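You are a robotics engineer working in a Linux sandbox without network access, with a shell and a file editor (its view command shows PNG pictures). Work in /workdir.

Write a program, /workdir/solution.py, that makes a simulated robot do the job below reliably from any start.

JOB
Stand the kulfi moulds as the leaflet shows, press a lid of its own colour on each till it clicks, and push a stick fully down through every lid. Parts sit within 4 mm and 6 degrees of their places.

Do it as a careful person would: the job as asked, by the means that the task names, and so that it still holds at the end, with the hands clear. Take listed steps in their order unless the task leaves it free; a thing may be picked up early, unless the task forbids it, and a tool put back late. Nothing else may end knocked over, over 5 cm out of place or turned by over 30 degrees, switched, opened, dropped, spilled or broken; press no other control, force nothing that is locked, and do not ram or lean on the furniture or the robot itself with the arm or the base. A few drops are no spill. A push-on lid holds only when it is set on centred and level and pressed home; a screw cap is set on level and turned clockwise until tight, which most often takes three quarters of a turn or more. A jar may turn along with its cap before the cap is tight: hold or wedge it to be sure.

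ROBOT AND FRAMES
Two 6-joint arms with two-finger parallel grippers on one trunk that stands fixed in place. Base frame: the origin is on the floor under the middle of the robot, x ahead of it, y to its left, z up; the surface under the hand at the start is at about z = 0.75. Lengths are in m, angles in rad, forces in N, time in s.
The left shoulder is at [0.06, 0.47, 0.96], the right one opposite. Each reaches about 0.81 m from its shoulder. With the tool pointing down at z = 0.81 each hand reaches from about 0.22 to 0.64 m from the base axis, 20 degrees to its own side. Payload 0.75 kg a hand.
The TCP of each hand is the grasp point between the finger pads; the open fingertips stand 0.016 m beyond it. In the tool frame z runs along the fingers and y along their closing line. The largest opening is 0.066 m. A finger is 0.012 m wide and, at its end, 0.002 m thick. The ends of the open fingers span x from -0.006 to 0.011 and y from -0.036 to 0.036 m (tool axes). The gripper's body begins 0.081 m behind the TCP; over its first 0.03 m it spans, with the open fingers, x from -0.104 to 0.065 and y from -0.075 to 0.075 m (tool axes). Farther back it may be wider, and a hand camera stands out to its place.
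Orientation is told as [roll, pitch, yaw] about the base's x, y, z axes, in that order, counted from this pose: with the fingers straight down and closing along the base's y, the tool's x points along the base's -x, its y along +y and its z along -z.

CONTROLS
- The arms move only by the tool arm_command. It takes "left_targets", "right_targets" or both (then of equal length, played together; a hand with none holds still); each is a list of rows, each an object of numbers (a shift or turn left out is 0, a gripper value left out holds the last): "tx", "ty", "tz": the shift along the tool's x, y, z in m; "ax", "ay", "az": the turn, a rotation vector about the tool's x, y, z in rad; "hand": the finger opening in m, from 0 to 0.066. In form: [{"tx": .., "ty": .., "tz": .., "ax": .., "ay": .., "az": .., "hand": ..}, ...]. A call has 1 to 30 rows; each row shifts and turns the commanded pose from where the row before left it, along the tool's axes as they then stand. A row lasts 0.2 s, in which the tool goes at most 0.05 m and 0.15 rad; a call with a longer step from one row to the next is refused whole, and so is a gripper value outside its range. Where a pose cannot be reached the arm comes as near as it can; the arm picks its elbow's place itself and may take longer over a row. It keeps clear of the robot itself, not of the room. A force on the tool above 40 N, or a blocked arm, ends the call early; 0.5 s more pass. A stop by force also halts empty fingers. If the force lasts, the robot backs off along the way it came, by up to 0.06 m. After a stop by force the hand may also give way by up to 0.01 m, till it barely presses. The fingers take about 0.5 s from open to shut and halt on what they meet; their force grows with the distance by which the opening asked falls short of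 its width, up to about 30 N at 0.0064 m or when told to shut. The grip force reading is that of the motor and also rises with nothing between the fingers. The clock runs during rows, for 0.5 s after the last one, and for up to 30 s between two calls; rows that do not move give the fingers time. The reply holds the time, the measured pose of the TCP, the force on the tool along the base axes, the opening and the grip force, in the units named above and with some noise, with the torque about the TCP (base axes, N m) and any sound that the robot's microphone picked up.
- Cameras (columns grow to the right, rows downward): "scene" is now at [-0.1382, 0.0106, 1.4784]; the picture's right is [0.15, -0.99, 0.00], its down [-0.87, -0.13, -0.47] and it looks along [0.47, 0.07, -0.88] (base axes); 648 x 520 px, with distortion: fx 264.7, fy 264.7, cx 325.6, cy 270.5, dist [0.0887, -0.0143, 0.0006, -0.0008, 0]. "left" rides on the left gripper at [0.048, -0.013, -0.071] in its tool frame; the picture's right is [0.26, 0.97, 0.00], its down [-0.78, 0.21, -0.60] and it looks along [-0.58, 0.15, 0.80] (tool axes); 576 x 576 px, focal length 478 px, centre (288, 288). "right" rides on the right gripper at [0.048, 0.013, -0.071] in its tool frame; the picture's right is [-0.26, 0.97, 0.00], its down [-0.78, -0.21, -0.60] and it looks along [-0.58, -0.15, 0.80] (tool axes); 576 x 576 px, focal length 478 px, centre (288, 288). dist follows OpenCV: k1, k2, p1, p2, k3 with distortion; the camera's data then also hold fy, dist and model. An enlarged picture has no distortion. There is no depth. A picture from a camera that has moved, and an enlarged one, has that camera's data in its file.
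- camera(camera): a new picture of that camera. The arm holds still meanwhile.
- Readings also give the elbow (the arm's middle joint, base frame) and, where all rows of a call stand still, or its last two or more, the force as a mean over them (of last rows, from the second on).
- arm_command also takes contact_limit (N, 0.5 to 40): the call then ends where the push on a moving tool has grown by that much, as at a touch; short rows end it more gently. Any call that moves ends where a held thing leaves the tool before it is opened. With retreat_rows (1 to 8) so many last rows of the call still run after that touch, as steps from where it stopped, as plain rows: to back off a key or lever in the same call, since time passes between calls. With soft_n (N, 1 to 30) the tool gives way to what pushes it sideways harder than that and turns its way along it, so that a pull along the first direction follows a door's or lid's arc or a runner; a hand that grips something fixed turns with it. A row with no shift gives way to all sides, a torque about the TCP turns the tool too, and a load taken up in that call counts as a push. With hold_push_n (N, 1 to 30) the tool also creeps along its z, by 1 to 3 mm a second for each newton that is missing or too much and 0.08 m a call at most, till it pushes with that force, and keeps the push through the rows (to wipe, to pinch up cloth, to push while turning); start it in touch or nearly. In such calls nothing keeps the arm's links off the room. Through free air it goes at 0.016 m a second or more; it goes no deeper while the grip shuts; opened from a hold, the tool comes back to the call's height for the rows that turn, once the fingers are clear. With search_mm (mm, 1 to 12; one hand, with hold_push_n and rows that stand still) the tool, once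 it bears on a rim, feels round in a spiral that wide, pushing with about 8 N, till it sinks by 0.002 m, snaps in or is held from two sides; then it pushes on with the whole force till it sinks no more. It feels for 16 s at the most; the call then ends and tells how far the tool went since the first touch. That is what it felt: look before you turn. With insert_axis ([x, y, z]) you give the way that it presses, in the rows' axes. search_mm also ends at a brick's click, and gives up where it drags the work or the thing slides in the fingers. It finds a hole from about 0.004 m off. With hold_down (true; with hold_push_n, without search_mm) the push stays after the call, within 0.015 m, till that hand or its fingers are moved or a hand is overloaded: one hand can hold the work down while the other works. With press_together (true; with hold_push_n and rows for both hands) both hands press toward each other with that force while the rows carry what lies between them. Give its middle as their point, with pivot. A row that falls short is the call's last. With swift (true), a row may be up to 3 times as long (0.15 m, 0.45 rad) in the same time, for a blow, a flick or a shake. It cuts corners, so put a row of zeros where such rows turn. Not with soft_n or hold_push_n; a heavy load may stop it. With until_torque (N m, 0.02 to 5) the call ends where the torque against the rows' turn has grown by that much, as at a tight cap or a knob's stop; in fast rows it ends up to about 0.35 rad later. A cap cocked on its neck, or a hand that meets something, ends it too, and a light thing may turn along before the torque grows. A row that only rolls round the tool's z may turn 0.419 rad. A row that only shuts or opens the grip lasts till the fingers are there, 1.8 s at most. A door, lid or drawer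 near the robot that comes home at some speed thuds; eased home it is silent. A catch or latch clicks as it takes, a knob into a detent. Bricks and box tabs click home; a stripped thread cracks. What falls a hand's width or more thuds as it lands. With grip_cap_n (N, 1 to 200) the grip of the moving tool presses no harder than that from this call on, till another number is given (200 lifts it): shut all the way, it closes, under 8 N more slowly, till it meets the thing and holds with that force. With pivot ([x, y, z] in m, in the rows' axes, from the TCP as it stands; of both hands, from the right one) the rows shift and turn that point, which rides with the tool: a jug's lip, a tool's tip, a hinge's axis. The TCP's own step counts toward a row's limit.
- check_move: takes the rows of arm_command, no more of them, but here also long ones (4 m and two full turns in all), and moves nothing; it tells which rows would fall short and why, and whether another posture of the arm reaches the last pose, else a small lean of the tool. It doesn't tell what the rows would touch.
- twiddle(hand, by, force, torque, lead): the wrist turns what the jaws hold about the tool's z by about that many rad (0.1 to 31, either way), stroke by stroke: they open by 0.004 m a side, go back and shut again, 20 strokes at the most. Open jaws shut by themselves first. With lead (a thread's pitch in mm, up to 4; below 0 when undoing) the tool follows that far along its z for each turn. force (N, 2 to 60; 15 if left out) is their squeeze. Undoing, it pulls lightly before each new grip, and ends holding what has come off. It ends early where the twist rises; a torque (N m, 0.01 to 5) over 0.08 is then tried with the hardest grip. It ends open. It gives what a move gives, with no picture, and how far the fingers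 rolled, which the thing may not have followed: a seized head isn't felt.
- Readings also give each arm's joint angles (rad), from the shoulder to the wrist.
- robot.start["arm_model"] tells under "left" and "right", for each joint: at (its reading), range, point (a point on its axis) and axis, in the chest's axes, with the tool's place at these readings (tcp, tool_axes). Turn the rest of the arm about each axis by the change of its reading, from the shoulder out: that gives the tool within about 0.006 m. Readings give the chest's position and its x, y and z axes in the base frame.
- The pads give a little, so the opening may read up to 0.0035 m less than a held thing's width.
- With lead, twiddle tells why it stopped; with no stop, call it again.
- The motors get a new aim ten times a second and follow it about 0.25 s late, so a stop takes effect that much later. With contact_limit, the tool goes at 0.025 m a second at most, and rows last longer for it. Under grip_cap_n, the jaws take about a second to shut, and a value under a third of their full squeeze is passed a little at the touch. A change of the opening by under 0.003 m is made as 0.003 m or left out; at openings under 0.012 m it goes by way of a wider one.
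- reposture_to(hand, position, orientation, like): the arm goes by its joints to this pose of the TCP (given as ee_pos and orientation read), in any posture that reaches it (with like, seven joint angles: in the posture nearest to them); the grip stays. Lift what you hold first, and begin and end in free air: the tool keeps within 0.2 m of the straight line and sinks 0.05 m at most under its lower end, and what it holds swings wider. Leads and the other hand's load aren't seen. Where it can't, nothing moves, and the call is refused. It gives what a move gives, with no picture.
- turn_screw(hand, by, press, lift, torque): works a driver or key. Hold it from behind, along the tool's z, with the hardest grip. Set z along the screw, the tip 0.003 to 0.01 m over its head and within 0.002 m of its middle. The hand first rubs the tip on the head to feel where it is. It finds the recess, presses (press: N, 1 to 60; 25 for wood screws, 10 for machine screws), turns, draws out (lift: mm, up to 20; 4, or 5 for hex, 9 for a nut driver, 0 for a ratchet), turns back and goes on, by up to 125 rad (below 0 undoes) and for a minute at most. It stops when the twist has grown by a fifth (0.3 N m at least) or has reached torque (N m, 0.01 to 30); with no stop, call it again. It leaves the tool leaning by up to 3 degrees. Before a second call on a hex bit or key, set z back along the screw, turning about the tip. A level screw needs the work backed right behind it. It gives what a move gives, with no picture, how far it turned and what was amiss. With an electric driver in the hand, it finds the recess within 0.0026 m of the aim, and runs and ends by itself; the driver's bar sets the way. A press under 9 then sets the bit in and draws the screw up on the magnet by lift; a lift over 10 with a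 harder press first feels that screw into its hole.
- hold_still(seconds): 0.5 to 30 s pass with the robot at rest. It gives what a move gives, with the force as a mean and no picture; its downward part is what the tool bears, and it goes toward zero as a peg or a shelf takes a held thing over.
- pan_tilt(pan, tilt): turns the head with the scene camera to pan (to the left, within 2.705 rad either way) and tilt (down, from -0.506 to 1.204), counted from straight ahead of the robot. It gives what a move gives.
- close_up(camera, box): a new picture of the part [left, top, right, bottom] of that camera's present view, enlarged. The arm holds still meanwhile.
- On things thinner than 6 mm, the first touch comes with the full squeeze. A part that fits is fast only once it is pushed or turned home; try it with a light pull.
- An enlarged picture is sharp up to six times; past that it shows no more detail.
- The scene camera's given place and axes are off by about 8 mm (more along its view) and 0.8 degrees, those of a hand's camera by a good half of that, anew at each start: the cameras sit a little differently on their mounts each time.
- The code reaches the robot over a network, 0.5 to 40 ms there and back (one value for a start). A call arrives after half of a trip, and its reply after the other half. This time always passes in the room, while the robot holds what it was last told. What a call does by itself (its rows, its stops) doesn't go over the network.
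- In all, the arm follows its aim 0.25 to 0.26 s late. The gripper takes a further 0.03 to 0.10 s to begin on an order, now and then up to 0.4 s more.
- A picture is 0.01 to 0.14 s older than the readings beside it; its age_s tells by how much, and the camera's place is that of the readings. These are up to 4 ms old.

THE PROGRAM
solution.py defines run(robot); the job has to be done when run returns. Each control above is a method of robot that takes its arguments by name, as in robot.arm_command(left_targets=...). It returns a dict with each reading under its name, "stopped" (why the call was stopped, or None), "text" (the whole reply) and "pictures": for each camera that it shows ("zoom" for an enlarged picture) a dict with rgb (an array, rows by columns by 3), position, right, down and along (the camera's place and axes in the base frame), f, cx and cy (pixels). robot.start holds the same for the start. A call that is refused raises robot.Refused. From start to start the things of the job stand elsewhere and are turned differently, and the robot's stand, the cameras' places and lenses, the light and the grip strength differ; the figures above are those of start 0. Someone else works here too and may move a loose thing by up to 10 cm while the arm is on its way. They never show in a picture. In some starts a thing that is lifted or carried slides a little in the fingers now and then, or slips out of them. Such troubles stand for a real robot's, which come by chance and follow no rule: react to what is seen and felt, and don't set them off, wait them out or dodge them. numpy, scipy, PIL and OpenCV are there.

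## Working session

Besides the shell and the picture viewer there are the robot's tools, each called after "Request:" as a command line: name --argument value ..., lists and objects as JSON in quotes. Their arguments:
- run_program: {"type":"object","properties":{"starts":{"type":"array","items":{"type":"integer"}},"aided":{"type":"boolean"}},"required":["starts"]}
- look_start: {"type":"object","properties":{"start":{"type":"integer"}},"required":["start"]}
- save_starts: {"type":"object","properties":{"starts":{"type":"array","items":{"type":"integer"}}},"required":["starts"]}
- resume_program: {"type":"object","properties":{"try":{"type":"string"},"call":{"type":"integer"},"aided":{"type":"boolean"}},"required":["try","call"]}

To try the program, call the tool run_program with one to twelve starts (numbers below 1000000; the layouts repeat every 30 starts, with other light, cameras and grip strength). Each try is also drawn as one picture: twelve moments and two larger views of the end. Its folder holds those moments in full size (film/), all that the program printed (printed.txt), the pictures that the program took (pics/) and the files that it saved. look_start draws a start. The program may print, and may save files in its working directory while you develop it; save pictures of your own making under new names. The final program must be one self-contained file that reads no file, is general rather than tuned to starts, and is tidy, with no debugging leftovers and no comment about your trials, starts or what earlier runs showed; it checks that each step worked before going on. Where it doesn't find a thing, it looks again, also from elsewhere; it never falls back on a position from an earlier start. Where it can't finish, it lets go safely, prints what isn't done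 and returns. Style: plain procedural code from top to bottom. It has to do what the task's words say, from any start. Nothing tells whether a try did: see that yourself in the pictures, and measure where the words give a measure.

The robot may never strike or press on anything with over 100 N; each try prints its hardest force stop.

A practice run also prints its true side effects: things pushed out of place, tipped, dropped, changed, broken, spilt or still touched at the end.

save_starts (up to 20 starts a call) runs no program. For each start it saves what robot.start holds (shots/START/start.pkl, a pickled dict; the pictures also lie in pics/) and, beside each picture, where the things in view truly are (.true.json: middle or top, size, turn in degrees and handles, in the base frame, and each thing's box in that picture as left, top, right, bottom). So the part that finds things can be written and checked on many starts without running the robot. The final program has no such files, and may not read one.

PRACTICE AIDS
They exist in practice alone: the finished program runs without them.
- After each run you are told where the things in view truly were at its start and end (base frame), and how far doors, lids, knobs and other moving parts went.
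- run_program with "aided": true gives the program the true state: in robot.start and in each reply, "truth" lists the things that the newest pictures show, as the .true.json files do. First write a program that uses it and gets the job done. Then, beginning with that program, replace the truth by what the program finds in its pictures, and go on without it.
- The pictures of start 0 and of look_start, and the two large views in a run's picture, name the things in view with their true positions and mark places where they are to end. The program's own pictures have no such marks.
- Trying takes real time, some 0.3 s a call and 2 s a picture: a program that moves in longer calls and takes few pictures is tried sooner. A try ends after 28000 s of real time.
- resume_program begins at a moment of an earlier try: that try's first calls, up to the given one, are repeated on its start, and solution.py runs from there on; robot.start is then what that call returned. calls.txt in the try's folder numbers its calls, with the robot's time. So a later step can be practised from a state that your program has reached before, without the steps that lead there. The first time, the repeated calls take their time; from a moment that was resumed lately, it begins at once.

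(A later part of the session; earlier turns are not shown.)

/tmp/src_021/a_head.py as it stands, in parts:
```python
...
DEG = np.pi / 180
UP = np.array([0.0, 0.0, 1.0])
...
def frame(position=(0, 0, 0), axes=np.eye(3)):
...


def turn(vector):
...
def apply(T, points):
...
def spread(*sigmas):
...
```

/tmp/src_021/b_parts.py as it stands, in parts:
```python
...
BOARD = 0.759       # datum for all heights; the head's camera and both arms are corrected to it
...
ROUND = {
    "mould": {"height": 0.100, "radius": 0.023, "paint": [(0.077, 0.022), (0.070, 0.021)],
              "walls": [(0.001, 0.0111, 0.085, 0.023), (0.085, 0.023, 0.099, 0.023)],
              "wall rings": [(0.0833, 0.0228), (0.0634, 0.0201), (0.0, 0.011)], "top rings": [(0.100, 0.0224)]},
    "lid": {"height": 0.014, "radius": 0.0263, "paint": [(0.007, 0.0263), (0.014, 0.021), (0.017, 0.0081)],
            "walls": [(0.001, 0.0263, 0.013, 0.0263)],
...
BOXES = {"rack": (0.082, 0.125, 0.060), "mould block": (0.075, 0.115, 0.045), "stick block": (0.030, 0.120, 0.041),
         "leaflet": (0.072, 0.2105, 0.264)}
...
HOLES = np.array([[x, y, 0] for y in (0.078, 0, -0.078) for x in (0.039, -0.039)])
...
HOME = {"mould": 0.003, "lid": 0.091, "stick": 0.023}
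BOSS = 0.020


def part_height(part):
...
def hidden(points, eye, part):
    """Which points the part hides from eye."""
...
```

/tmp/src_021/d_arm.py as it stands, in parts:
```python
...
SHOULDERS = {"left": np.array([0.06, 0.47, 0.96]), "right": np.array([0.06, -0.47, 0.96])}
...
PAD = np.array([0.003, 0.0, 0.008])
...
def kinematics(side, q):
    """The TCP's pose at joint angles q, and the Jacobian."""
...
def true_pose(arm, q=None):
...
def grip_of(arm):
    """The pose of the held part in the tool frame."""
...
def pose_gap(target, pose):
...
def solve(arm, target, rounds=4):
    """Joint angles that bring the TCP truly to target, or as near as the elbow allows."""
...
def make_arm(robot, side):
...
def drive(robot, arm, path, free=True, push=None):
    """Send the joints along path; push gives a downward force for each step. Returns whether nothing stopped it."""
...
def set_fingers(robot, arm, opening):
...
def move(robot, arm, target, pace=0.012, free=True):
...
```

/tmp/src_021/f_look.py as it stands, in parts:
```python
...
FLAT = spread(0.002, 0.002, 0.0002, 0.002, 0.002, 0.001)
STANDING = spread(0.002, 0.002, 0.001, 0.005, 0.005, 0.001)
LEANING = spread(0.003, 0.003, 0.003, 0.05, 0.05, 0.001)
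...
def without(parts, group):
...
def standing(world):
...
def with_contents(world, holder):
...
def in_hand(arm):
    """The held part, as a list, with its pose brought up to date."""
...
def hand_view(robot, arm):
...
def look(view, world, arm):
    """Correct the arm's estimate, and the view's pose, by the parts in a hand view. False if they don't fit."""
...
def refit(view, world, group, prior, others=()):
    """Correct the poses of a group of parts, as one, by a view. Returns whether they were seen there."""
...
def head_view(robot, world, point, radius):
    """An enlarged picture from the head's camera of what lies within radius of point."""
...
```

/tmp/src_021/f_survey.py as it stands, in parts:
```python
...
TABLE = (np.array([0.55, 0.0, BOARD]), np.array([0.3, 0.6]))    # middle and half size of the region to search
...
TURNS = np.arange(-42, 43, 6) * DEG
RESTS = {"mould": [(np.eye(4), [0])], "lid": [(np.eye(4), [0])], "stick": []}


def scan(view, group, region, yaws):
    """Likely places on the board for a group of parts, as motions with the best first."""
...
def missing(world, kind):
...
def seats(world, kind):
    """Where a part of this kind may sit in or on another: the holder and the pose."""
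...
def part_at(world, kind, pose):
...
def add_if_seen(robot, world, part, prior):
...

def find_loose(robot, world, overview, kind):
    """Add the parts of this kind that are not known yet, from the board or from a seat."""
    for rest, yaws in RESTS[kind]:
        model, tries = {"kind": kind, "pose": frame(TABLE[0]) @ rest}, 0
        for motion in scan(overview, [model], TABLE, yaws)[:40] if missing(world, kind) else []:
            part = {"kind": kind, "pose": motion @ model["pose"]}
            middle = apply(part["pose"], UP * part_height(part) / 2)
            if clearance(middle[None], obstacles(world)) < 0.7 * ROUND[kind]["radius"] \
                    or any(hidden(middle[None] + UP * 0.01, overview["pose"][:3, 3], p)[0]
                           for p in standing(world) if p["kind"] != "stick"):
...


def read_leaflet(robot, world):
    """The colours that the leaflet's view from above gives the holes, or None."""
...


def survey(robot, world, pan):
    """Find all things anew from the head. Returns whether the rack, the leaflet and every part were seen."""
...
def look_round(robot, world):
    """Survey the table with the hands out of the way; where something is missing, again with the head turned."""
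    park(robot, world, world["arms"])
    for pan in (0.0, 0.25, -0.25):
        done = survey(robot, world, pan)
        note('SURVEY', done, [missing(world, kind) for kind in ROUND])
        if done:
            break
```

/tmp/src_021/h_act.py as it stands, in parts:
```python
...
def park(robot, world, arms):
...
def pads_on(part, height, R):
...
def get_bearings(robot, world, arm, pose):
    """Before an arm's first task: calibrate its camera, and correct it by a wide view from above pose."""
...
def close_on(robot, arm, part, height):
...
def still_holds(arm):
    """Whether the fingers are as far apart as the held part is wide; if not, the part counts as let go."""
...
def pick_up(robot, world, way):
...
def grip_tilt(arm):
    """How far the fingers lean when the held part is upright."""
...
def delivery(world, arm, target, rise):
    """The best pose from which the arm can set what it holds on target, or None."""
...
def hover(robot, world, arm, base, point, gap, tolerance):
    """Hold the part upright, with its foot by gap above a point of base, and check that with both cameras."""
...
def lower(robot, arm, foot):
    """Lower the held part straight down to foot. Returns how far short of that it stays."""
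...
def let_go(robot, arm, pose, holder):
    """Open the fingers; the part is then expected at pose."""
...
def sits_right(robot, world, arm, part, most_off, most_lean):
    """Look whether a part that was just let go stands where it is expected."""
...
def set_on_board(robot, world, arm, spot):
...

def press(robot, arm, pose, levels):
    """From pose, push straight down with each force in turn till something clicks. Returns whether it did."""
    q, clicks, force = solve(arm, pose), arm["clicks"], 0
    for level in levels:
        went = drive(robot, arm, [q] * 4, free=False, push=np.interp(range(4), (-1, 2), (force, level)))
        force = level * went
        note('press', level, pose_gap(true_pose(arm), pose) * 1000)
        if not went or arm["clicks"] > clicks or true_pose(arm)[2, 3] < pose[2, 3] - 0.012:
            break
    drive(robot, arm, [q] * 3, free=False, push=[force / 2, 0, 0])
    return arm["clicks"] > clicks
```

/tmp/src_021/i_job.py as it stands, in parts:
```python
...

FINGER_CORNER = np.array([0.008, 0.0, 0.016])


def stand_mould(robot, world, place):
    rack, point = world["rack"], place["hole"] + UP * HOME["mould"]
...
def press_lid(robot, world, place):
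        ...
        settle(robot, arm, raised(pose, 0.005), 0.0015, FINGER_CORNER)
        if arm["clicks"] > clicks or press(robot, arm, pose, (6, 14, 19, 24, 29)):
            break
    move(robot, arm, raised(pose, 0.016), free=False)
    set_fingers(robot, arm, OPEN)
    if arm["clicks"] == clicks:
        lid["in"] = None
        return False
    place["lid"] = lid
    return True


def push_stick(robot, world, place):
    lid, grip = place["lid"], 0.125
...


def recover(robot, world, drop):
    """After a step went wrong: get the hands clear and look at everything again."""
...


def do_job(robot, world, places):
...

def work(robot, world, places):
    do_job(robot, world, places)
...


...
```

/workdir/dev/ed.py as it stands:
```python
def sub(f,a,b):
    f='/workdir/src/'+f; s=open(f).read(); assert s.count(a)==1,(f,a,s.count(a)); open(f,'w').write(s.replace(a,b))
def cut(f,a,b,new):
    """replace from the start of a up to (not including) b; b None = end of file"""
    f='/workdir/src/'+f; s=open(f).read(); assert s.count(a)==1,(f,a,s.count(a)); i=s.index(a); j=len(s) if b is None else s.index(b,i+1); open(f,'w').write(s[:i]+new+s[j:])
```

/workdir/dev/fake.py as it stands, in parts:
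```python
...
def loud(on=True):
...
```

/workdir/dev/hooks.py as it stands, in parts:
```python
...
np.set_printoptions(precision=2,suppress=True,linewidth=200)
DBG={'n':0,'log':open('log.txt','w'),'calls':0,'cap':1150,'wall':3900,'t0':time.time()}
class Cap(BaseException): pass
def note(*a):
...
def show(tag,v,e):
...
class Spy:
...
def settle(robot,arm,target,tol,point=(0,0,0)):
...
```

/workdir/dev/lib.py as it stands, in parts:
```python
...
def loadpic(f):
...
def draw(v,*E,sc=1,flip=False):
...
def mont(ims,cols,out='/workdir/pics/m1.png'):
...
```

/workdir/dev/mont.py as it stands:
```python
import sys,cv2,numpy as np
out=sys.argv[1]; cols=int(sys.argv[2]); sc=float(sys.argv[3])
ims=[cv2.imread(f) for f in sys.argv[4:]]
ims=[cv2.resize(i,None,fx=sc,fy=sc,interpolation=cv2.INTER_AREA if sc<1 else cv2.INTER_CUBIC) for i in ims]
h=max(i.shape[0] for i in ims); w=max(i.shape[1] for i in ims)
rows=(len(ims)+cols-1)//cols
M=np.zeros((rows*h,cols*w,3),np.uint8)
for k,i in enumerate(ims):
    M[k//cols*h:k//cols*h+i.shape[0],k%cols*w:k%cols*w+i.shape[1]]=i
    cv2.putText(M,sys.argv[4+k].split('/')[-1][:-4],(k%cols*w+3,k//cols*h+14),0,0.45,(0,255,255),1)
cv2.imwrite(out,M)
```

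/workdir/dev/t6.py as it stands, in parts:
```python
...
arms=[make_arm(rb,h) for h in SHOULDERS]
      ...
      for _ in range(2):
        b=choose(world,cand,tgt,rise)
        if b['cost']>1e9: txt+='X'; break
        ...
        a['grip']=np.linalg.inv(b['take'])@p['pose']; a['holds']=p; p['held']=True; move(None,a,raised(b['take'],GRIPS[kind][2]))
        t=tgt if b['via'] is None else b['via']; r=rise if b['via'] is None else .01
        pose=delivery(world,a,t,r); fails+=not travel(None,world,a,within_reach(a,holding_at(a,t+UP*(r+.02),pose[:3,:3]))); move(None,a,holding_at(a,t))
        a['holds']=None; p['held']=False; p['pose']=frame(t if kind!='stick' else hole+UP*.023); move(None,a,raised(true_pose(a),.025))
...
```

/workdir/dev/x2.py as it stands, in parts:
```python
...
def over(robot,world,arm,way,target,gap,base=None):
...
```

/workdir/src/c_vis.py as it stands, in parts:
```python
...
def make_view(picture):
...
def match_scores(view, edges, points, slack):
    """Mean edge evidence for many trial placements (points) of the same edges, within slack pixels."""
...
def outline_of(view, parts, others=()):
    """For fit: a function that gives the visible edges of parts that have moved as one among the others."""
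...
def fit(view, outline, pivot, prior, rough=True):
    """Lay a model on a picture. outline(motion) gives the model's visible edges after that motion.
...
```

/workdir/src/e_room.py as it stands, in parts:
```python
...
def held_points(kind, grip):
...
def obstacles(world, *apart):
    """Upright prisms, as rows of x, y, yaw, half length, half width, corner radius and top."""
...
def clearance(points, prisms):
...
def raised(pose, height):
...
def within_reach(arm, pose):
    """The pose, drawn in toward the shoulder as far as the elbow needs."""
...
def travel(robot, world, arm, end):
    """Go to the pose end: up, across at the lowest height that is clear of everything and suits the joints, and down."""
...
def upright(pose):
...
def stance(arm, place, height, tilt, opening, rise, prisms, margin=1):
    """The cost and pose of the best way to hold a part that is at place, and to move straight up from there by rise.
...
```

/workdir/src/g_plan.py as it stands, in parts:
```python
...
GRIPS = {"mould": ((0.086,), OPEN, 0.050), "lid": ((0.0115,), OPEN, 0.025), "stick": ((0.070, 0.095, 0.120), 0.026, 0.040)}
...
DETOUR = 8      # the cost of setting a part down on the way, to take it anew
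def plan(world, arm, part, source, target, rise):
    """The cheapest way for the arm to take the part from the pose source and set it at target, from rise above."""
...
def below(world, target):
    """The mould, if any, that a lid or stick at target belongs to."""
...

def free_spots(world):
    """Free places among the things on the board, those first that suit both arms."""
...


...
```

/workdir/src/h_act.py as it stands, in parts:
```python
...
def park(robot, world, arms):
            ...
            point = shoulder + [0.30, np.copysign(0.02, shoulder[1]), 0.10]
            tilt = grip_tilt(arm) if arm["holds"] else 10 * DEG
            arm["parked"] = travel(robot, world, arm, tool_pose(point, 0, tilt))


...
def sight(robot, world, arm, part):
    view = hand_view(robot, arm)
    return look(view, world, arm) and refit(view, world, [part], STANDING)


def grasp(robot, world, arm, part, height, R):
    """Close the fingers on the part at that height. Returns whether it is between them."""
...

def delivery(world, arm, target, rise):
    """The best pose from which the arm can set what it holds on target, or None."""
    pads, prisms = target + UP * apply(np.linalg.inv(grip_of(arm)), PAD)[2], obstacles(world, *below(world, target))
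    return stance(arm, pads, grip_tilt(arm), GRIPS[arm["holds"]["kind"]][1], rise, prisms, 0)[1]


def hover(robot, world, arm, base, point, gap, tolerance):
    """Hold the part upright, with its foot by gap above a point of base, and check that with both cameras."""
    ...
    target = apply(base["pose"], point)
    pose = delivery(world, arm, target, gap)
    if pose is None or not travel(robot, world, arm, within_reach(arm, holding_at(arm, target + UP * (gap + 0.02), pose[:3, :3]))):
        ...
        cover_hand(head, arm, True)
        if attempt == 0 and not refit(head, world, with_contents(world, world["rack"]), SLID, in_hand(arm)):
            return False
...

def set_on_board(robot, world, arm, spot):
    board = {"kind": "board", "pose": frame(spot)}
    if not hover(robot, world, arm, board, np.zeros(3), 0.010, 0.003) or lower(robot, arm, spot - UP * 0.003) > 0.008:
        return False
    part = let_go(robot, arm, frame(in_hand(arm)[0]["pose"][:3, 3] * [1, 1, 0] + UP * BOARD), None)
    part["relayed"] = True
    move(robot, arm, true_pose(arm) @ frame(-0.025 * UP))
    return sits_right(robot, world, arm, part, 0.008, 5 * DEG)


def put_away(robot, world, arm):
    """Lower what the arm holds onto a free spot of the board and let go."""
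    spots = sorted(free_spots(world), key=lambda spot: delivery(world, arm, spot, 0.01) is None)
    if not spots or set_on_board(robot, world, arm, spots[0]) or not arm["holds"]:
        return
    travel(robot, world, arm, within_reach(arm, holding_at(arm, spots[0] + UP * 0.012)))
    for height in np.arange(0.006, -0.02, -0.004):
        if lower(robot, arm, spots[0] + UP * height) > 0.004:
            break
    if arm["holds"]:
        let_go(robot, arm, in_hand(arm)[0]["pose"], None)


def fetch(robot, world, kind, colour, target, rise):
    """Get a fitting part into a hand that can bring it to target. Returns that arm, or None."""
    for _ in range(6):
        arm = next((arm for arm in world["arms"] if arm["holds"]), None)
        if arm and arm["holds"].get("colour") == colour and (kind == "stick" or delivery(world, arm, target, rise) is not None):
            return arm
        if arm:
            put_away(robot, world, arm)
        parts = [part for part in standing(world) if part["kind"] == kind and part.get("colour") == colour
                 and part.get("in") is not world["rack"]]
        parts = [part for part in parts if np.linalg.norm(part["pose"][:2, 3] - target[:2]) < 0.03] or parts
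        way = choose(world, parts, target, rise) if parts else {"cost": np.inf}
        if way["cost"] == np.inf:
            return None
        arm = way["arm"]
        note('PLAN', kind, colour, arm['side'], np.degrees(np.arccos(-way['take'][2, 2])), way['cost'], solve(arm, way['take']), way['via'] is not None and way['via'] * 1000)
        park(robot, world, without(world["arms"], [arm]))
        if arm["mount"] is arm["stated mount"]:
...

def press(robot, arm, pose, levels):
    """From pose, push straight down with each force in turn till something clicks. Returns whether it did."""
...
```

```bash
cd /workdir/dev && python3 - <<'E'
from ed import *
cut('g_plan.py','def free_spots(',None,'''def free_spots(world, count=6):
    """Poses on free places among the things on the board, those first that suit both arms."""
    corners = [apply(part["pose"], np.multiply(BOXES[part["kind"]], (a, b, 0)))[:2]
               for part in world["parts"] if part["kind"] in BOXES for a in (-1, 1) for b in (-1, 1)]
    hull, prisms, rated, spots = cv2.convexHull(np.float32(corners)), obstacles(world), [], []
    for spot in (np.array([x, y, BOARD]) for x in np.arange(0.25, 0.7, 0.005) for y in np.arange(-0.35, 0.36, 0.01)):
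        inside = cv2.pointPolygonTest(hull, spot[:2].tolist(), True)
        if inside > 0.003 and clearance(spot[None], prisms) > 0.047:
            rated.append((max(np.linalg.norm(spot - s) for s in SHOULDERS.values()) - 1.5 * min(inside, 0.03), spot))
    for _, spot in sorted(rated, key=lambda item: item[0]):
        if len(spots) < count and all(np.linalg.norm(spot - other) > 0.035 for other in spots):
            spots.append(spot)
    return [frame(spot) for spot in spots]


def cheapest(ways):
    return min(ways, key=lambda way: way["cost"], default={"cost": np.inf})


def best_way(world, part, source, target, rise):
    return cheapest(plan(world, arm, part, source, target, rise) for arm in world["arms"])


def choose(world, parts, target, rise):
    """The best way to bring one of the upright parts to target, directly or by way of a free spot."""
    best = cheapest(best_way(world, part, part["pose"], target, rise) for part in parts)
    if best["cost"] > 1.5 * DETOUR and parts[0]["kind"] != "stick":
        for spot in free_spots(world):
            rest = best_way(world, parts[0], spot, target, rise)["cost"] + DETOUR
            for part in parts:
                if rest < best["cost"] and not part.get("relayed"):
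                    way = best_way(world, part, part["pose"], spot, 0.02)
                    best = cheapest([best, dict(way, cost=way["cost"] + rest, via=spot)])
    return best


def choose_righting(world, mould):
    """The best way to stand a lying mould on a free spot, or else to lay it where that can be done."""
    spots, prisms = free_spots({"parts": without(world["parts"], [mould])}, 14), obstacles(world, mould)
    best = cheapest(dict(best_way(world, mould, mould["pose"], spot, 0.02), via=spot) for spot in spots)
    if best["cost"] < 4 * DETOUR:
        return best
    for spot in spots:
        for heading in np.arange(0, 360, 45) * DEG:
            bed = spot @ frame(axes=turn(UP * heading)) @ LYING
            if clearance(held_points("mould", bed), prisms) > 0.02:
                way = best_way(world, mould, mould["pose"], bed, 0.02)
                if way["cost"] + DETOUR < best["cost"]:
                    rest = best_way(world, mould, bed, spot, 0.02)["cost"] + DETOUR
                    best = cheapest([best, dict(way, cost=way["cost"] + rest, via=bed)])
    return best
''')
sub('b_parts.py','''BOSS = 0.020
''','''BOSS = 0.020
LYING = frame((-0.05, 0, 0.011), turn([0, 82 * DEG, 0]))     # a mould on its side, with its mouth toward x
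''')
sub('f_look.py','''SLID = ''','''TUMBLED = spread(0.005, 0.005, 0.003, 0.07, 0.07, 0.07)
SLID = ''')
sub('f_survey.py','''RESTS = {"mould": [(np.eye(4), [0])], "lid": [(np.eye(4), [0])], "stick": []}
''','')
cut('f_survey.py','def find_loose(','def read_leaflet(','''def find_on(robot, world, overview, kind, rest, region):
    """Add the parts of this kind that are not known yet and rest in that way anywhere in the region."""
    model, tries = {"kind": kind, "pose": frame(region[0]) @ rest}, 0
    for motion in scan(overview, [model], region, [0] if upright(rest) else np.arange(0, 360, 10) * DEG)[:40]:
        part = {"kind": kind, "pose": motion @ model["pose"]}
        middle = apply(part["pose"], UP * part_height(part) / 2)[None]
        if clearance(middle, obstacles(world)) < 0.6 * min(ROUND[kind]["radius"], part_height(part) / 2) \\
                or any(hidden(middle + UP * 0.01, overview["pose"][:3, 3], other)[0]
                       for other in standing(world) if other["kind"] != "stick"):
            continue
        tries += not add_if_seen(robot, world, part, SLID if upright(rest) else TUMBLED)
        if tries == 5 or not missing(world, kind):
            break


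def find_loose(robot, world, overview, kind):
    """Add the parts of this kind that are not known yet: on the board, in a seat, on a box, or fallen over."""
    if missing(world, kind) and kind != "stick":
        find_on(robot, world, overview, kind, np.eye(4), TABLE)
    for prior in (FLAT, LEANING):
        for holder, pose in list(seats(world, kind)):
            if missing(world, kind) and not part_at(world, kind, pose):
                add_if_seen(robot, world, {"kind": kind, "pose": pose, "in": holder}, prior)
    tops = [(apply(box["pose"], UP * part_height(box)), (0.15, 0.15)) for box in standing(world)
            if box["kind"] in ("mould block", "rack")]
    rests = {"mould": [(LYING, region) for region in [TABLE] + tops] + [(np.eye(4), region) for region in tops],
             "lid": [(np.eye(4), region) for region in tops], "stick": []}
    for rest, region in rests[kind]:
        if missing(world, kind):
            find_on(robot, world, overview, kind, rest, region)


''')
sub('f_survey.py','''    for pan in (0.0, 0.25, -0.25):
        done = survey(robot, world, pan)
        note('SURVEY', done, [missing(world, kind) for kind in ROUND])
        if done:
            break''','''    for pan in (0.0, 0.25, -0.25):
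        done, world["views"] = survey(robot, world, pan), []
        note('SURVEY', done, [missing(world, kind) for kind in ROUND])
        if done:
            break''')
sub('h_act.py','''tilt = grip_tilt(arm) if arm["holds"] else 10 * DEG''','''tilt = np.clip(grip_tilt(arm), 0, 45 * DEG) if arm["holds"] else 10 * DEG''')
sub('h_act.py','''refit(view, world, [part], STANDING)


def grasp''','''refit(view, world, [part], STANDING if part["pose"][2, 2] > 0.999 else TUMBLED)


def grasp''')
cut('h_act.py','def delivery(','def hover(','''def delivery(world, arm, target, rise):
    """The best pose from which the arm can stand what it holds at target, or None."""
    height, prisms = apply(np.linalg.inv(grip_of(arm)), PAD)[2], obstacles(world, *below(world, target))
    return stance(arm, target, height, grip_tilt(arm), GRIPS[arm["holds"]["kind"]][1], rise, prisms, 0)[1]


''')
sub('h_act.py','pose = delivery(world, arm, target, gap)','pose = delivery(world, arm, frame(target), gap)')
sub('h_act.py','''if attempt == 0 and not refit(head, world, with_contents(world, world["rack"]), SLID, in_hand(arm)):''',
 '''if attempt == 0 and base["kind"] != "board" \\
                and not refit(head, world, with_contents(world, world["rack"]), SLID, in_hand(arm)):''')
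cut('h_act.py','def set_on_board(','def press(','''def set_on_board(robot, world, arm, spot):
    if not hover(robot, world, arm, {"kind": "board", "pose": spot}, np.zeros(3), 0.010, 0.003) \\
            or lower(robot, arm, spot[:3, 3] - UP * 0.003) > 0.008:
        return False
    part = let_go(robot, arm, frame(in_hand(arm)[0]["pose"][:3, 3] * [1, 1, 0] + UP * BOARD), None)
    move(robot, arm, true_pose(arm) @ frame(-0.025 * UP))
    return sits_right(robot, world, arm, part, 0.008, 5 * DEG)


def set_down(robot, world, arm, pose):
    """Lower the hand to about pose, till what it holds rests on something, and let go."""
    travel(robot, world, arm, within_reach(arm, raised(pose, 0.015)))
    look(hand_view(robot, arm), world, arm)
    for height in np.arange(0.006, -0.02, -0.003):
        move(robot, arm, raised(pose, height), pace=0.007, free=False)
        if not still_holds(arm) or true_pose(arm)[2, 3] > pose[2, 3] + height + 0.003:
            break
    if arm["holds"]:
        let_go(robot, arm, in_hand(arm)[0]["pose"], None)
    return move(robot, arm, true_pose(arm) @ frame(-0.025 * UP))


def put_away(robot, world, arm):
    """Put what the arm holds on a free spot of the board."""
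    spots = free_spots(world, 14)
    spot = next((spot for spot in spots if delivery(world, arm, spot, 0.01) is not None), None)
    if spot is not None:
        set_on_board(robot, world, arm, spot)
    if arm["holds"] and spots:
        part, pose = in_hand(arm)[0], true_pose(arm)
        points = held_points(part["kind"], part["pose"])
        shift = (spots[0] if spot is None else spot)[:3, 3] - [*points[:, :2].mean(0), points[:, 2].min()]
        set_down(robot, world, arm, frame(shift) @ pose)


def carry_out(robot, world, way):
    """Pick the part up, and set it down if the way has a stop."""
    arm, part, via = way["arm"], way["part"], way["via"]
    relay = upright(part["pose"])
    if not pick_up(robot, world, way):
        return False
    if via is None:
        return True
    part["relayed"] = relay
    return set_on_board(robot, world, arm, via) if upright(via) else set_down(robot, world, arm, way["put"])


def fetch(robot, world, kind, colour, foot, rise):
    """Get a fitting part into a hand that can stand it with its foot there. Returns that arm, or None."""
    target = frame(foot)
    for _ in range(8):
        arm = next((arm for arm in world["arms"] if arm["holds"]), None)
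        if arm and arm["holds"].get("colour") == colour and (kind == "stick" or delivery(world, arm, target, rise) is not None):
            return arm
        if arm:
            put_away(robot, world, arm)
        parts = [part for part in standing(world) if part["kind"] == kind and part.get("colour") == colour
                 and part.get("in") is not world["rack"]]
        parts = [part for part in parts if np.linalg.norm(part["pose"][:2, 3] - foot[:2]) < 0.03] or parts
        fallen = [part for part in parts if not upright(part["pose"])]
        way = choose(world, without(parts, fallen), target, rise) if len(parts) > len(fallen) else {"cost": np.inf}
        if way["cost"] == np.inf and kind == "mould":
            way = cheapest(choose_righting(world, part) for part in fallen)
        if way["cost"] == np.inf:
            return None
        arm = way["arm"]
        note('PLAN', kind, colour, arm['side'], np.degrees(np.arccos(-way['take'][2, 2])), way['height'], way['cost'], solve(arm, way['take']), way['via'] is not None and way['via'][:3, 2:].T.ravel() * 1000)
        park(robot, world, without(world["arms"], [arm]))
        uncalibrated = arm["mount"] is arm["stated mount"]
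        if not (get_bearings(robot, world, arm, way["take"]) if uncalibrated else carry_out(robot, world, way)):
            return None
    return None


''')
E
python3 - <<'E'
s=open('/workdir/dev/t6.py').read()
s=s.replace("b=choose(world,cand,tgt,rise)","b=choose(world,cand,frame(tgt),rise)").replace("t=tgt if b['via'] is None else b['via'];","t=tgt if b['via'] is None else b['via'][:3,3];").replace("delivery(world,a,t,r)","delivery(world,a,frame(t),r)")
open('/workdir/dev/t6.py','w').write(s)
E
(python3 t6.py 0 1 2 3 4 5 6 8 > /tmp/a.txt &  python3 t6.py 9 10 11 13 14 15 17 20 > /tmp/b.txt; wait); cat /tmp/a.txt /tmp/b.txt
```

```text
(0, 0) l20(1) l4(1) l28(2) l20(1) l20(8)>r20(0) l28(4) | r41(10) r28(2) r28(1) r28(4) r20(0) r28(4) | l20(0) l28(0) l36(2) r20(1) r20(1) r12(0) | fails 0 minq4 0.50 maxstep 0.18 rows 1620 zmax 1.07 35
(0, -0.2) r28(0) l41(7) r36(3) l20(8)>r20(0) r41(5) l20(8)>r12(0) | r12(1) r20(2) r20(0) r4(2) r20(1) r20(5) | r20(1) r20(1) r20(1) r20(1) r20(1) r12(0) | fails 0 minq4 0.46 maxstep 0.16 rows 1647 zmax 1.07 32
(0.05, -0.2) r36(2) l12(10)>r20(0) r45(5) l20(8)>r20(0) r48(8) l20(8)>r12(0) | r20(1) r20(2) r20(0) r4(2) r20(1) r20(6) | r20(1) r20(1) r20(1) r20(1) r20(1) r12(0) | fails 0 minq4 0.39 maxstep 0.18 rows 1693 zmax 1.07 36
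(0.05, -0.1) l41(5) l28(3) l20(8)>r20(0) l20(8)>r20(0) l20(8)>r20(0) l20(8)>r20(0) | r28(6) r20(3) r20(0) r4(2) r20(0) r20(5) | r36(3) r20(1) r20(1) r20(1) r20(0) r12(0) | fails 0 minq4 0.44 maxstep 0.18 rows 1809 zmax 1.07 41
(0.1, -0.05) l41(5) l28(3) l20(10)>r36(2) l20(9)>r28(0) l20(8)>r28(0) l20(8)>r20(0) | r20(13)>l41(4) r36(10) r36(3) r20(5) r28(1) r20(4) | l45(3) r41(4) r41(4) r28(1) r28(1) r20(0) | fails 0 minq4 0.43 maxstep 0.18 rows 2024 zmax 1.07 55
(0.1, -0.2) r41(3) l20(11)>r20(0) l28(8)>r20(0) l20(9)>r20(0) l28(8)>r20(0) l28(9)>r12(0) | r28(2) r20(2) r20(0) r4(2) r20(1) r20(6) | r28(2) r20(1) r20(1) r20(1) r20(0) r12(0) | fails 0 minq4 0.46 maxstep 0.16 rows 1878 zmax 1.07 53
(0.05, 0) l28(2) l12(2) l41(8) l20(2) l20(8)>r28(0) l36(8) | r20(10)>l20(1) r36(7) r36(3) r28(4) r28(0) r28(5) | l28(0) l36(1) l45(3) r28(2) r28(1) r12(0) | fails 0 minq4 0.44 maxstep 0.20 rows 1751 zmax 1.07 45
(0.15, -0.1) l20(18)>r53(9) l45(11) l28(11)>r41(3) l20(9)>r28(0) l20(9)>r36(1) l28(9)>r20(0) | r51(21) r36(7) r41(5) r28(5) r36(2) r20(6) | r55(11) r41(4) r45(5) r28(1) r36(3) r20(0) | fails 0 minq4 0.37 maxstep 0.20 rows 2017 zmax 1.07 63
(0.15, -0.15) l20(13)>r45(4) l28(14)>r28(0) l20(9)>r36(1) l36(9)>r20(0) l28(9)>r28(0) l28(9)>r20(1) | r41(15) r28(1) r36(2) r12(5) r36(3) r20(5) | r48(6) r36(3) r36(3) r20(1) r28(1) r20(0) | fails 0 minq4 0.49 maxstep 0.19 rows 2052 zmax 1.07 65
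(0.15, -0.05) l53(11) l36(6) l20(14)>r48(6) l20(9)>r36(1) l20(10)>r36(2) l28(9)>r20(0) | r28(20)>l51(11) r28(12)>l36(2) r48(9) r36(6) r41(3) r20(7) | l55(11) r48(6) r51(8) r36(3) r41(4) r28(1) | fails 0 minq4 0.36 maxstep 0.22 rows 2180 zmax 1.07 60
(0.05, -0.15) r45(4) l36(5) l20(8)>r20(0) l20(8)>r20(0) l20(8)>r20(0) l20(8)>r12(0) | r20(1) r20(3) r20(0) r4(2) r12(0) r20(5) | r28(2) r20(1) r20(1) r20(1) r20(1) r12(0) | fails 0 minq4 0.42 maxstep 0.15 rows 1782 zmax 1.07 40
(0, -0.05) l28(2) l12(2) l36(8) l28(2) l20(8)>r20(0) l41(9) | r28(7) r20(2) r20(0) r4(2) r20(0) r20(4) | l28(1) r28(2) r20(1) r20(1) r12(1) r12(0) | fails 0 minq4 0.48 maxstep 0.17 rows 1583 zmax 1.07 34
(0.1, 0) l36(3) l20(3) l20(12)>r45(4) l36(5) l20(9)>r36(1) l20(9)>r20(0) | r20(11)>l36(2) r45(10) r45(8) r28(5) r36(1) r20(4) | l36(1) l41(3) r48(7) r36(3) r36(3) r20(0) | fails 0 minq4 0.49 maxstep 0.19 rows 1943 zmax 1.07 57
(0, -0.15) r36(2) l28(3) r48(7) l12(8)>r20(0) l20(8)>r20(0) l20(8)>r12(0) | r12(1) r12(2) r20(0) r4(2) r12(0) r20(6) | r20(1) r20(1) r20(1) r20(1) r20(1) r12(0) | fails 0 minq4 0.38 maxstep 0.18 rows 1737 zmax 1.07 41
(0.1, -0.1) l51(9) l36(4) l20(9)>r28(1) l20(8)>r20(0) l20(8)>r20(0) l20(8)>r12(0) | r41(11) r28(1) r28(1) r12(4) r28(1) r28(5) | r45(5) r28(2) r36(3) r20(0) r20(1) r20(0) | fails 0 minq4 0.39 maxstep 0.20 rows 1855 zmax 1.07 47
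(0, -0.1) l36(3) l20(3) l20(8)>r20(0) l36(4) l20(8)>r20(0) l12(9)>r12(0) | r20(3) r12(3) r20(0) r4(2) r20(0) r20(4) | r28(2) r20(1) r20(1) r20(1) r12(1) r12(0) | fails 0 minq4 0.38 maxstep 0.17 rows 1726 zmax 1.07 42
```

```bash
cd /workdir && ls runs/021_start53/d050* runs/021_start53/d048*; python3 dev/mont.py pics/m1.png 2 1 runs/021_start53/d0501*
```

```text
runs/021_start53/d0481_00_refit.jpg
runs/021_start53/d0482_01_refit.jpg
runs/021_start53/d0482_02_refit.jpg
runs/021_start53/d0482_03_held.jpg
runs/021_start53/d0482_04_held.jpg
runs/021_start53/d0488_05_refit.jpg
runs/021_start53/d0488_06_refit.jpg
runs/021_start53/d0488_07_held.jpg
runs/021_start53/d0488_08_held.jpg
runs/021_start53/d0501_09_look.jpg
runs/021_start53/d0501_10_refit.jpg
runs/021_start53/d0504_11_look.jpg
runs/021_start53/d0504_12_refit.jpg
runs/021_start53/d0507_13_look.jpg
runs/021_start53/d0507_14_refit.jpg
```

View /workdir/pics/m1.png

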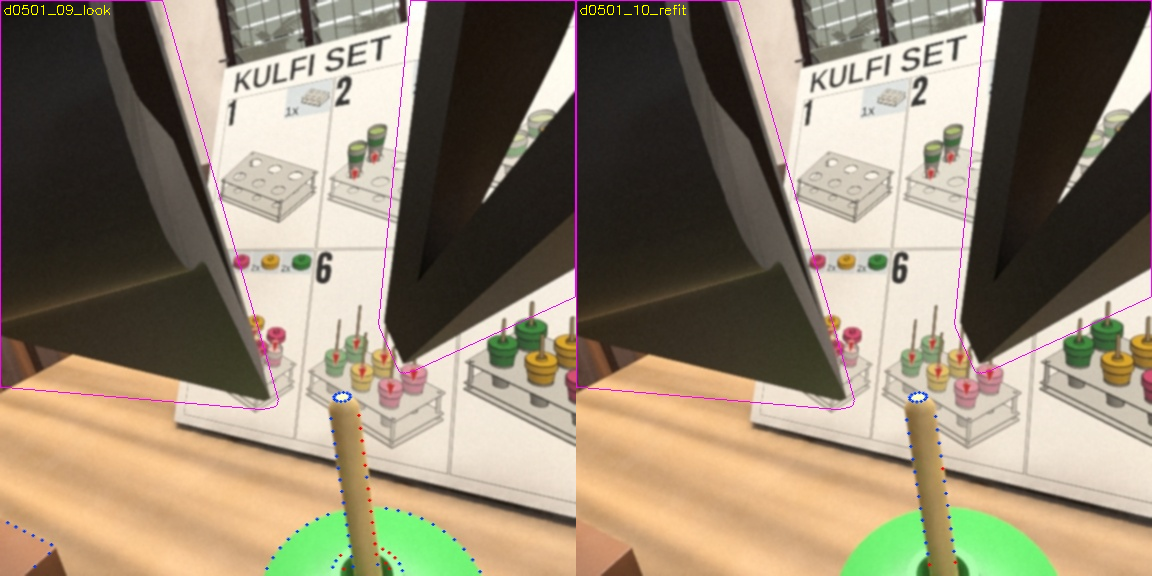

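```bash
cd /workdir/dev && python3 - <<'E'
from ed import *
cut('h_act.py','def press(',None,'''def press(robot, arm, pose, levels):
    """From pose, push straight down with each force in turn till something clicks or gives. Returns how far it sank."""
    q, clicks, force = solve(arm, pose), arm["clicks"], 0
    for level in levels:
        went = drive(robot, arm, [q] * 4, free=False, push=np.interp(range(4), (-1, 2), (force, level)))
        force, sunk = level * went, max(0, pose[2, 3] - true_pose(arm)[2, 3])
        note('press', level, pose_gap(true_pose(arm), pose) * 1000)
        if not went or arm["clicks"] > clicks or sunk > 0.012:
            break
    drive(robot, arm, [solve(arm, raised(pose, -0.7 * sunk))] * 3, free=False, push=[force / 2, 0, 0])
    return sunk
''')
sub('i_job.py','''        if arm["clicks"] > clicks or press(robot, arm, pose, (6, 14, 19, 24, 29)):
            break
''','''        if arm["clicks"] == clicks:
            press(robot, arm, pose, (6, 14, 19, 24, 29))
        if arm["clicks"] > clicks:
            break
''')
cut('i_job.py','def push_stick(','def recover(','''def seat_stick(robot, world, arm, stick):
    """Take the stick near its top and push till it sinks no more. Returns whether it is then seen fully down."""
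    home, R = stick["pose"], true_pose(arm)[:3, :3]
    for _ in range(4):
        settle(robot, arm, pads_on(stick, STICK_TOP_GRIP, R), 0.0015, PAD)
        sunk = press(robot, arm, true_pose(arm), STICK_PUSH) if close_on(robot, arm, stick, STICK_TOP_GRIP) else 0
        stick.update({"held": False, "pose": home, "in": world["rack"]})
        arm["holds"] = None
        set_fingers(robot, arm, GRIPS["stick"][1])
        if sunk < 0.005:
            break
    move(robot, arm, raised(true_pose(arm), 0.025))
    return sits_right(robot, world, arm, stick, 0.007, 6 * DEG)


def push_stick(robot, world, place):
    lid = place["lid"]
    there = part_at(world, "stick", lid["pose"] @ frame(UP * (HOME["stick"] - HOME["lid"])))
    if there:
        place["stick"], there["in"] = there, world["rack"]
        return True
    arm = fetch(robot, world, "stick", None, apply(lid["pose"], UP * -0.016), 0.05)
    if not (arm and hover(robot, world, arm, lid, UP * BOSS, 0.007, 0.001)):
        return False
    mouth = apply(lid["pose"], UP * BOSS)
    home = mouth * [1, 1, 0] + UP * (BOARD + HOME["stick"])
    depth = min(apply(np.linalg.inv(grip_of(arm)), PAD)[2] - 0.02, mouth[2] - home[2])
    if any(lower(robot, arm, mouth - UP * down) > 0.0055 for down in (0.009, 0.018, depth)):
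        return False
    stick = let_go(robot, arm, frame(home), world["rack"])
    if not seat_stick(robot, world, arm, stick):
        stick["in"] = None
        return False
    place["stick"] = stick
    return True


''')
sub('i_job.py','''FINGER_CORNER = np.array([0.008, 0.0, 0.016])
''','''FINGER_CORNER = np.array([0.008, 0.0, 0.016])
LID_PUSH, STICK_PUSH = (6, 14, 19, 24, 29), (5, 9)
STICK_TOP_GRIP = 0.125
''')
sub('i_job.py','(6, 14, 19, 24, 29))\n        if arm','LID_PUSH)\n        if arm')
cut('i_job.py','def work(',None,'''def unfinished(robot, world, places):
    """The parts that were not placed, or that a last look from the head doesn't show at their places."""
    view, left = head_view(robot, world, world["rack"]["pose"][:3, 3] + UP * 0.08, 0.17), []
    show('end', view, [])
    refit(view, world, with_contents(world, world["rack"]), SLID)
    for place in places:
        stack = [place[kind] for kind in ROUND if kind in place]
        left += [f"{kind} ({place['name']})" for kind in ROUND if kind not in place]
        if stack and not refit(view, world, stack, FLAT):
            left.append(f"the {place['name']} mould is no longer seen as it was left")
    return left


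def work(robot, world, places):
    try:
        do_job(robot, world, places)
    except robot.Refused as refusal:
        print("Stopped, as the robot refused a call:", refusal)
        for arm in world["arms"]:
            arm["aim"] = kinematics(arm["side"], arm["q"])[0]
            if still_holds(arm):
                put_away(robot, world, arm)
    park(robot, world, world["arms"])
    left = unfinished(robot, world, places)
    print("Not done: " + ", ".join(left) if left else "All six moulds stand in the rack with their lids and sticks.")


def run(robot):
    robot = Spy(robot)
    world = {"arms": [make_arm(robot, side) for side in SHOULDERS], "parts": [], "head fix": np.eye(4),
             "rack": None, "colours": None}
    look_round(robot, world)
    if not (world["rack"] and world["colours"]):
        print("Nothing is done: the rack or the leaflet was not found.")
        return
    names = [f"{row} {column}" for column in ("left", "middle", "right") for row in ("far", "near")]
    work(robot, world, [{"hole": hole, "colour": colour, "name": name}
                        for hole, colour, name in zip(HOLES, world["colours"], names)])
''')
E
cd /workdir && sed -i "s/'cap':1150,'wall':3900/'cap':1200,'wall':5400/" dev/hooks.py && cat > dev/x6.py <<'E'

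_ps=push_stick
def push_stick(robot,world,place):
    global STICK_PUSH
    STICK_PUSH=(5,12,20,28) if place['name'] in ('near middle','near right') else (5,9)
    return _ps(robot,world,place)
E
cat > dev/t16.py <<'E'
# offline: survey of the toppled mould in 52, and the righting plan
from fake import *
import lib
loud()
class F2(Fake):
    def __init__(s,d,scene,zooms): s.lens=loadpic(f'{d}/pics/{scene:03d}_scene'); s.z=[loadpic(f'{d}/pics/{k:03d}_zoom') for k in zooms]; s.n=0
d='/workdir/runs/021_start52'
world,places=pickle.load(open(d+'/c0279.pkl','rb'))
rb=F2(d,295,range(296,305)); t=time.time()
print(survey(rb,world,0),time.time()-t)
m=[p for p in world['parts'] if p['kind']=='mould' and not upright(p['pose'])]
if m:
    m=m[0]; print(m['pose'],m['colour']); t=time.time(); w=choose_righting(world,m); print(time.time()-t,w['cost'])
    if w['cost']<1e9: print(w['arm']['side'],w['height'],w['take'],w['via'],solve(w['arm'],w['take']),solve(w['arm'],w['put']))
    pickle.dump({k:v for k,v in world.items() if k not in('views','lens')},open('/tmp/w52.pkl','wb'))
E
cd dev && python3 t16.py 2>&1 | tail -42
```

```text
confirm mould [642.5 492.5 770. ] 0.32 1.0 [ -0.3   0.2   0.1  -9.4  -0.8 -71.3]
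confirm mould [692.5 512.5 770. ] 0.28 1.0 [  2.9   1.    1.2   8.8 136.7  63.5]
confirm mould [ 712.5 -582.5  770. ] 0.37 1.0 [ 2.6 -1.4  1.5 56.  93.1 13.3]
scan mould [48.2 47.6 46.4 46.  44.3 44.2 44.1 43.3]
confirm mould [665.  -11.3 830.2] 0.25 0.63 [  1.3  -3.2   0.7 -10.6   9.8 -74.9]
confirm mould [580.   63.7 830.2] 0.29 0.97 [-3.2  0.2 -1.1 -1.   6.9  1.8]
confirm mould [500.  -31.3 830.2] 0.3 1.0 [  3.9  -0.3   1.4 -93.9 -23.5  67.4]
confirm mould [ 550.  -176.3  830.2] 0.29 0.66 [  1.5   1.9   0.1  -1.9  -4.4 -30.8]
confirm mould [ 505.  -126.3  830.2] 0.3 0.94 [ 0.3 -5.   0.5 19.6  4.9 14.3]
scan mould [42.4 37.8 35.3 33.6 33.5 33.  31.  31. ]
confirm mould [480.  325.9 814.9] 0.28 1.0 [ 2.   0.   0.6 14.2  5.4 -1.3]
confirm mould [720.  230.9 814.9] 0.46 1.0 [ -0.4   0.1  -0.3   8.2  18.6 -34.1]
confirm mould [730.  155.9 814.9] 0.55 1.0 [  2.1  -3.4   0.6  -2.  -26.3  46. ]
confirm mould [530.  355.9 814.9] 0.16 1.0 [  1.7  -1.3   0.3 -18.2  -8.5  12.9]
confirm mould [520.  310.9 814.9] 0.3 1.0 [  -6.1    2.    -1.6  114.    36.4 -115.7]
scan mould [46.9 45.1 42.1 38.2 35.8 34.3 33.6 29.9]
confirm mould [510.   28.7 819.2] 0.3 1.0 [ 2.6 -1.8  0.  -0.   0.   0. ]
confirm mould [530.  -46.3 819.2] 0.24 1.0 [ 0.2  0.  -0.   0.  -0.   0. ]
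confirm mould [ 550.  -181.3  819.2] 0.19 0.96 [ 0.5  0.8  0.  -0.   0.   0. ]
confirm mould [ 580.  -111.3  819.2] 0.32 0.92 [ 5.1 -0.2  0.   0.   0.   0. ]
confirm mould [ 475.  -111.3  819.2] 0.2 1.0 [-2.4  1.5 -0.  -0.  -0.  -0. ]
scan mould [31.7 29.9 27.6 26.7 26.4 23.5 21.7 21.6]
confirm mould [605.  450.9 803.9] 0.3 1.0 [ 0.4 -0.1  0.   0.   0.  -0. ]
confirm mould [520.  190.9 803.9] 0.14 0.97 [-0.  -4.6 -0.   0.   0.   0. ]
confirm mould [730.  155.9 803.9] 0.39 1.0 [ 7.4  1.4  0.  -0.   0.  -0. ]
confirm mould [730.  185.9 803.9] 0.47 1.0 [ 2.4  1.9  0.   0.   0.  -0. ]
confirm mould [570.  425.9 803.9] 0.25 0.96 [ 1.2  0.3  0.  -0.   0.   0. ]
confirm stick [ 481.  -172.3  765. ] 0.55 0.67 [-0.7  0.2 -0.  -0.  -0.1  0. ]
confirm stick [650.6  29.7 782.2] 0.11 0.41 [ 0.  -0.3 -0.   0.   0.   0. ]
confirm stick [572.6  28.7 782.2] 0.09 0.41 [ 0.  -0.8 -0.   0.1  0.   0. ]
confirm stick [651.5 -48.3 782.2] 0.3 0.41 [ 0.   3.7 -0.  -0.4 -0.  -0. ]
confirm stick [573.5 -49.3 782.2] 0.2 0.41 [-1.7 -5.4 -0.   0.6 -0.2 -0. ]
confirm stick [ 652.5 -126.3  782.2] 0.37 0.41 [-0.  -1.   0.   0.1 -0.   0. ]
confirm stick [ 574.5 -127.2  782.2] 0.24 0.65 [ 0.1 -2.   0.   0.2  0.   0. ]
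confirm stick [ 481.  -172.3  765. ] 0.57 0.67 [-0.1  0.  -0.2 -0.5 -3.7 -0. ]
confirm stick [650.6  29.7 782.2] 0.46 0.42 [   3.1    4.4    4.6 -114.8  102.8   -0. ]
confirm stick [572.6  28.7 782.2] 0.48 0.41 [  0.7  -4.9   1.  147.4  29.1  -0. ]
confirm stick [651.5 -48.3 782.2] 0.35 0.42 [  2.7   1.7   3.5 -37.8  86.2   0. ]
confirm stick [573.5 -49.3 782.2] 0.39 0.41 [ 0.2 -2.8  0.6 99.2  5.9  0. ]
confirm stick [ 652.5 -126.3  782.2] 0.38 0.42 [ 1.  -0.7  1.6 11.7 37.8  0. ]
confirm stick [ 574.5 -127.2  782.2] 0.26 0.67 [ 0.2 -1.3  0.6 11.9 15.  -0. ]
False 21.477358102798462
```

```bash
cd /workdir/dev && cat > t17.py <<'E'
from fake import *
import lib
class F2(Fake):
    def __init__(s,d,scene,zooms): s.lens=loadpic(f'{d}/pics/{scene:03d}_scene'); s.z=[loadpic(f'{d}/pics/{k:03d}_zoom') for k in zooms]; s.n=0
d='/workdir/runs/021_start52'
world,places=pickle.load(open(d+'/c0279.pkl','rb'))
v=make_view(loadpic(d+'/pics/297_zoom')); v['pose']=world['head fix']@v['pose']
o=make_view(loadpic(d+'/pics/296_zoom')); o['pose']=world['head fix']@o['pose']
m={'kind':'mould','pose':frame((.474,-.078,BOARD),turn(UP*-47*DEG))@LYING}
ol=outline_of(v,[m],standing(world)); M,_,sh=fit(v,ol,m['pose'][:3,3],TUMBLED*4); print(sh); m['pose']=M@m['pose']; print(m['pose'])
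print(match_scores(o,outline_of(o,[m])(np.eye(4)),outline_of(o,[m])(np.eye(4))[None,:,:3],3))
mont([draw(v,ol(M),sc=2)[600:1040,300:1000],draw(o,outline_of(o,[m])(np.eye(4)),sc=4)[1080:1520,1000:1700]],2)
model={'kind':'mould','pose':frame(TABLE[0])@LYING}
loud()
for k,mo in enumerate(scan(o,[model],TABLE,np.arange(0,360,10)*DEG)[:40]):
    P=mo@model['pose']; print(k,np.round(apply(P,UP*.05),3),round(np.degrees(np.arctan2(P[1,2],P[0,2]))))
E
python3 t17.py
```

```text
0.8473282442748091
[[ 0.0685  0.863   0.5005  0.4558]
 [-0.0644  0.5044 -0.8611 -0.011 ]
 [-0.9956  0.0268  0.0902  0.7714]
 [ 0.      0.      0.      1.    ]]
[0.3524]
scan mould [51.5 51.  47.7 46.8 45.6 45.5 45.3 45.3]
0 [ 0.458 -0.457  0.777] 180
1 [0.607 0.028 0.777] 0
2 [ 0.498 -0.457  0.777] 180
3 [0.309 0.459 0.777] -100
4 [0.478 0.548 0.777] 180
5 [ 0.612 -0.057  0.777] 0
6 [ 0.689 -0.051  0.777] -170
7 [ 0.36  -0.461  0.777] 140
8 [0.659 0.021 0.777] 170
9 [0.321 0.476 0.777] -110
10 [0.688 0.028 0.777] 180
11 [ 0.639 -0.56   0.777] -50
12 [0.639 0.034 0.777] -170
13 [ 0.659 -0.064  0.777] 170
14 [0.609 0.019 0.777] 20
15 [0.704 0.021 0.777] 170
16 [ 0.31  -0.421  0.777] 140
17 [ 0.556 -0.351  0.777] 160
18 [ 0.696 -0.051  0.777] -10
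19 [ 0.684 -0.064  0.777] 170
20 [0.686 0.026 0.777] 10
21 [ 0.56  -0.562  0.777] -30
22 [0.316 0.426 0.777] -110
23 [ 0.773 -0.142  0.777] 180
24 [0.709 0.034 0.777] -170
25 [ 0.692 -0.137  0.777] 0
26 [ 0.536 -0.296  0.777] 160
27 [0.749 0.519 0.777] -170
28 [0.453 0.493 0.777] 180
29 [ 0.717 -0.097  0.777] 0
30 [0.589 0.059 0.777] -170
31 [ 0.601 -0.236  0.777] 160
32 [ 0.578 -0.26   0.777] 120
33 [ 0.541 -0.216  0.777] 160
34 [0.296 0.449 0.777] -80
35 [ 0.498 -0.488  0.777] 180
36 [ 0.684 -0.54   0.777] -50
37 [0.819 0.101 0.777] 100
38 [ 0.749 -0.059  0.777] 170
39 [0.691 0.034 0.777] -10
```

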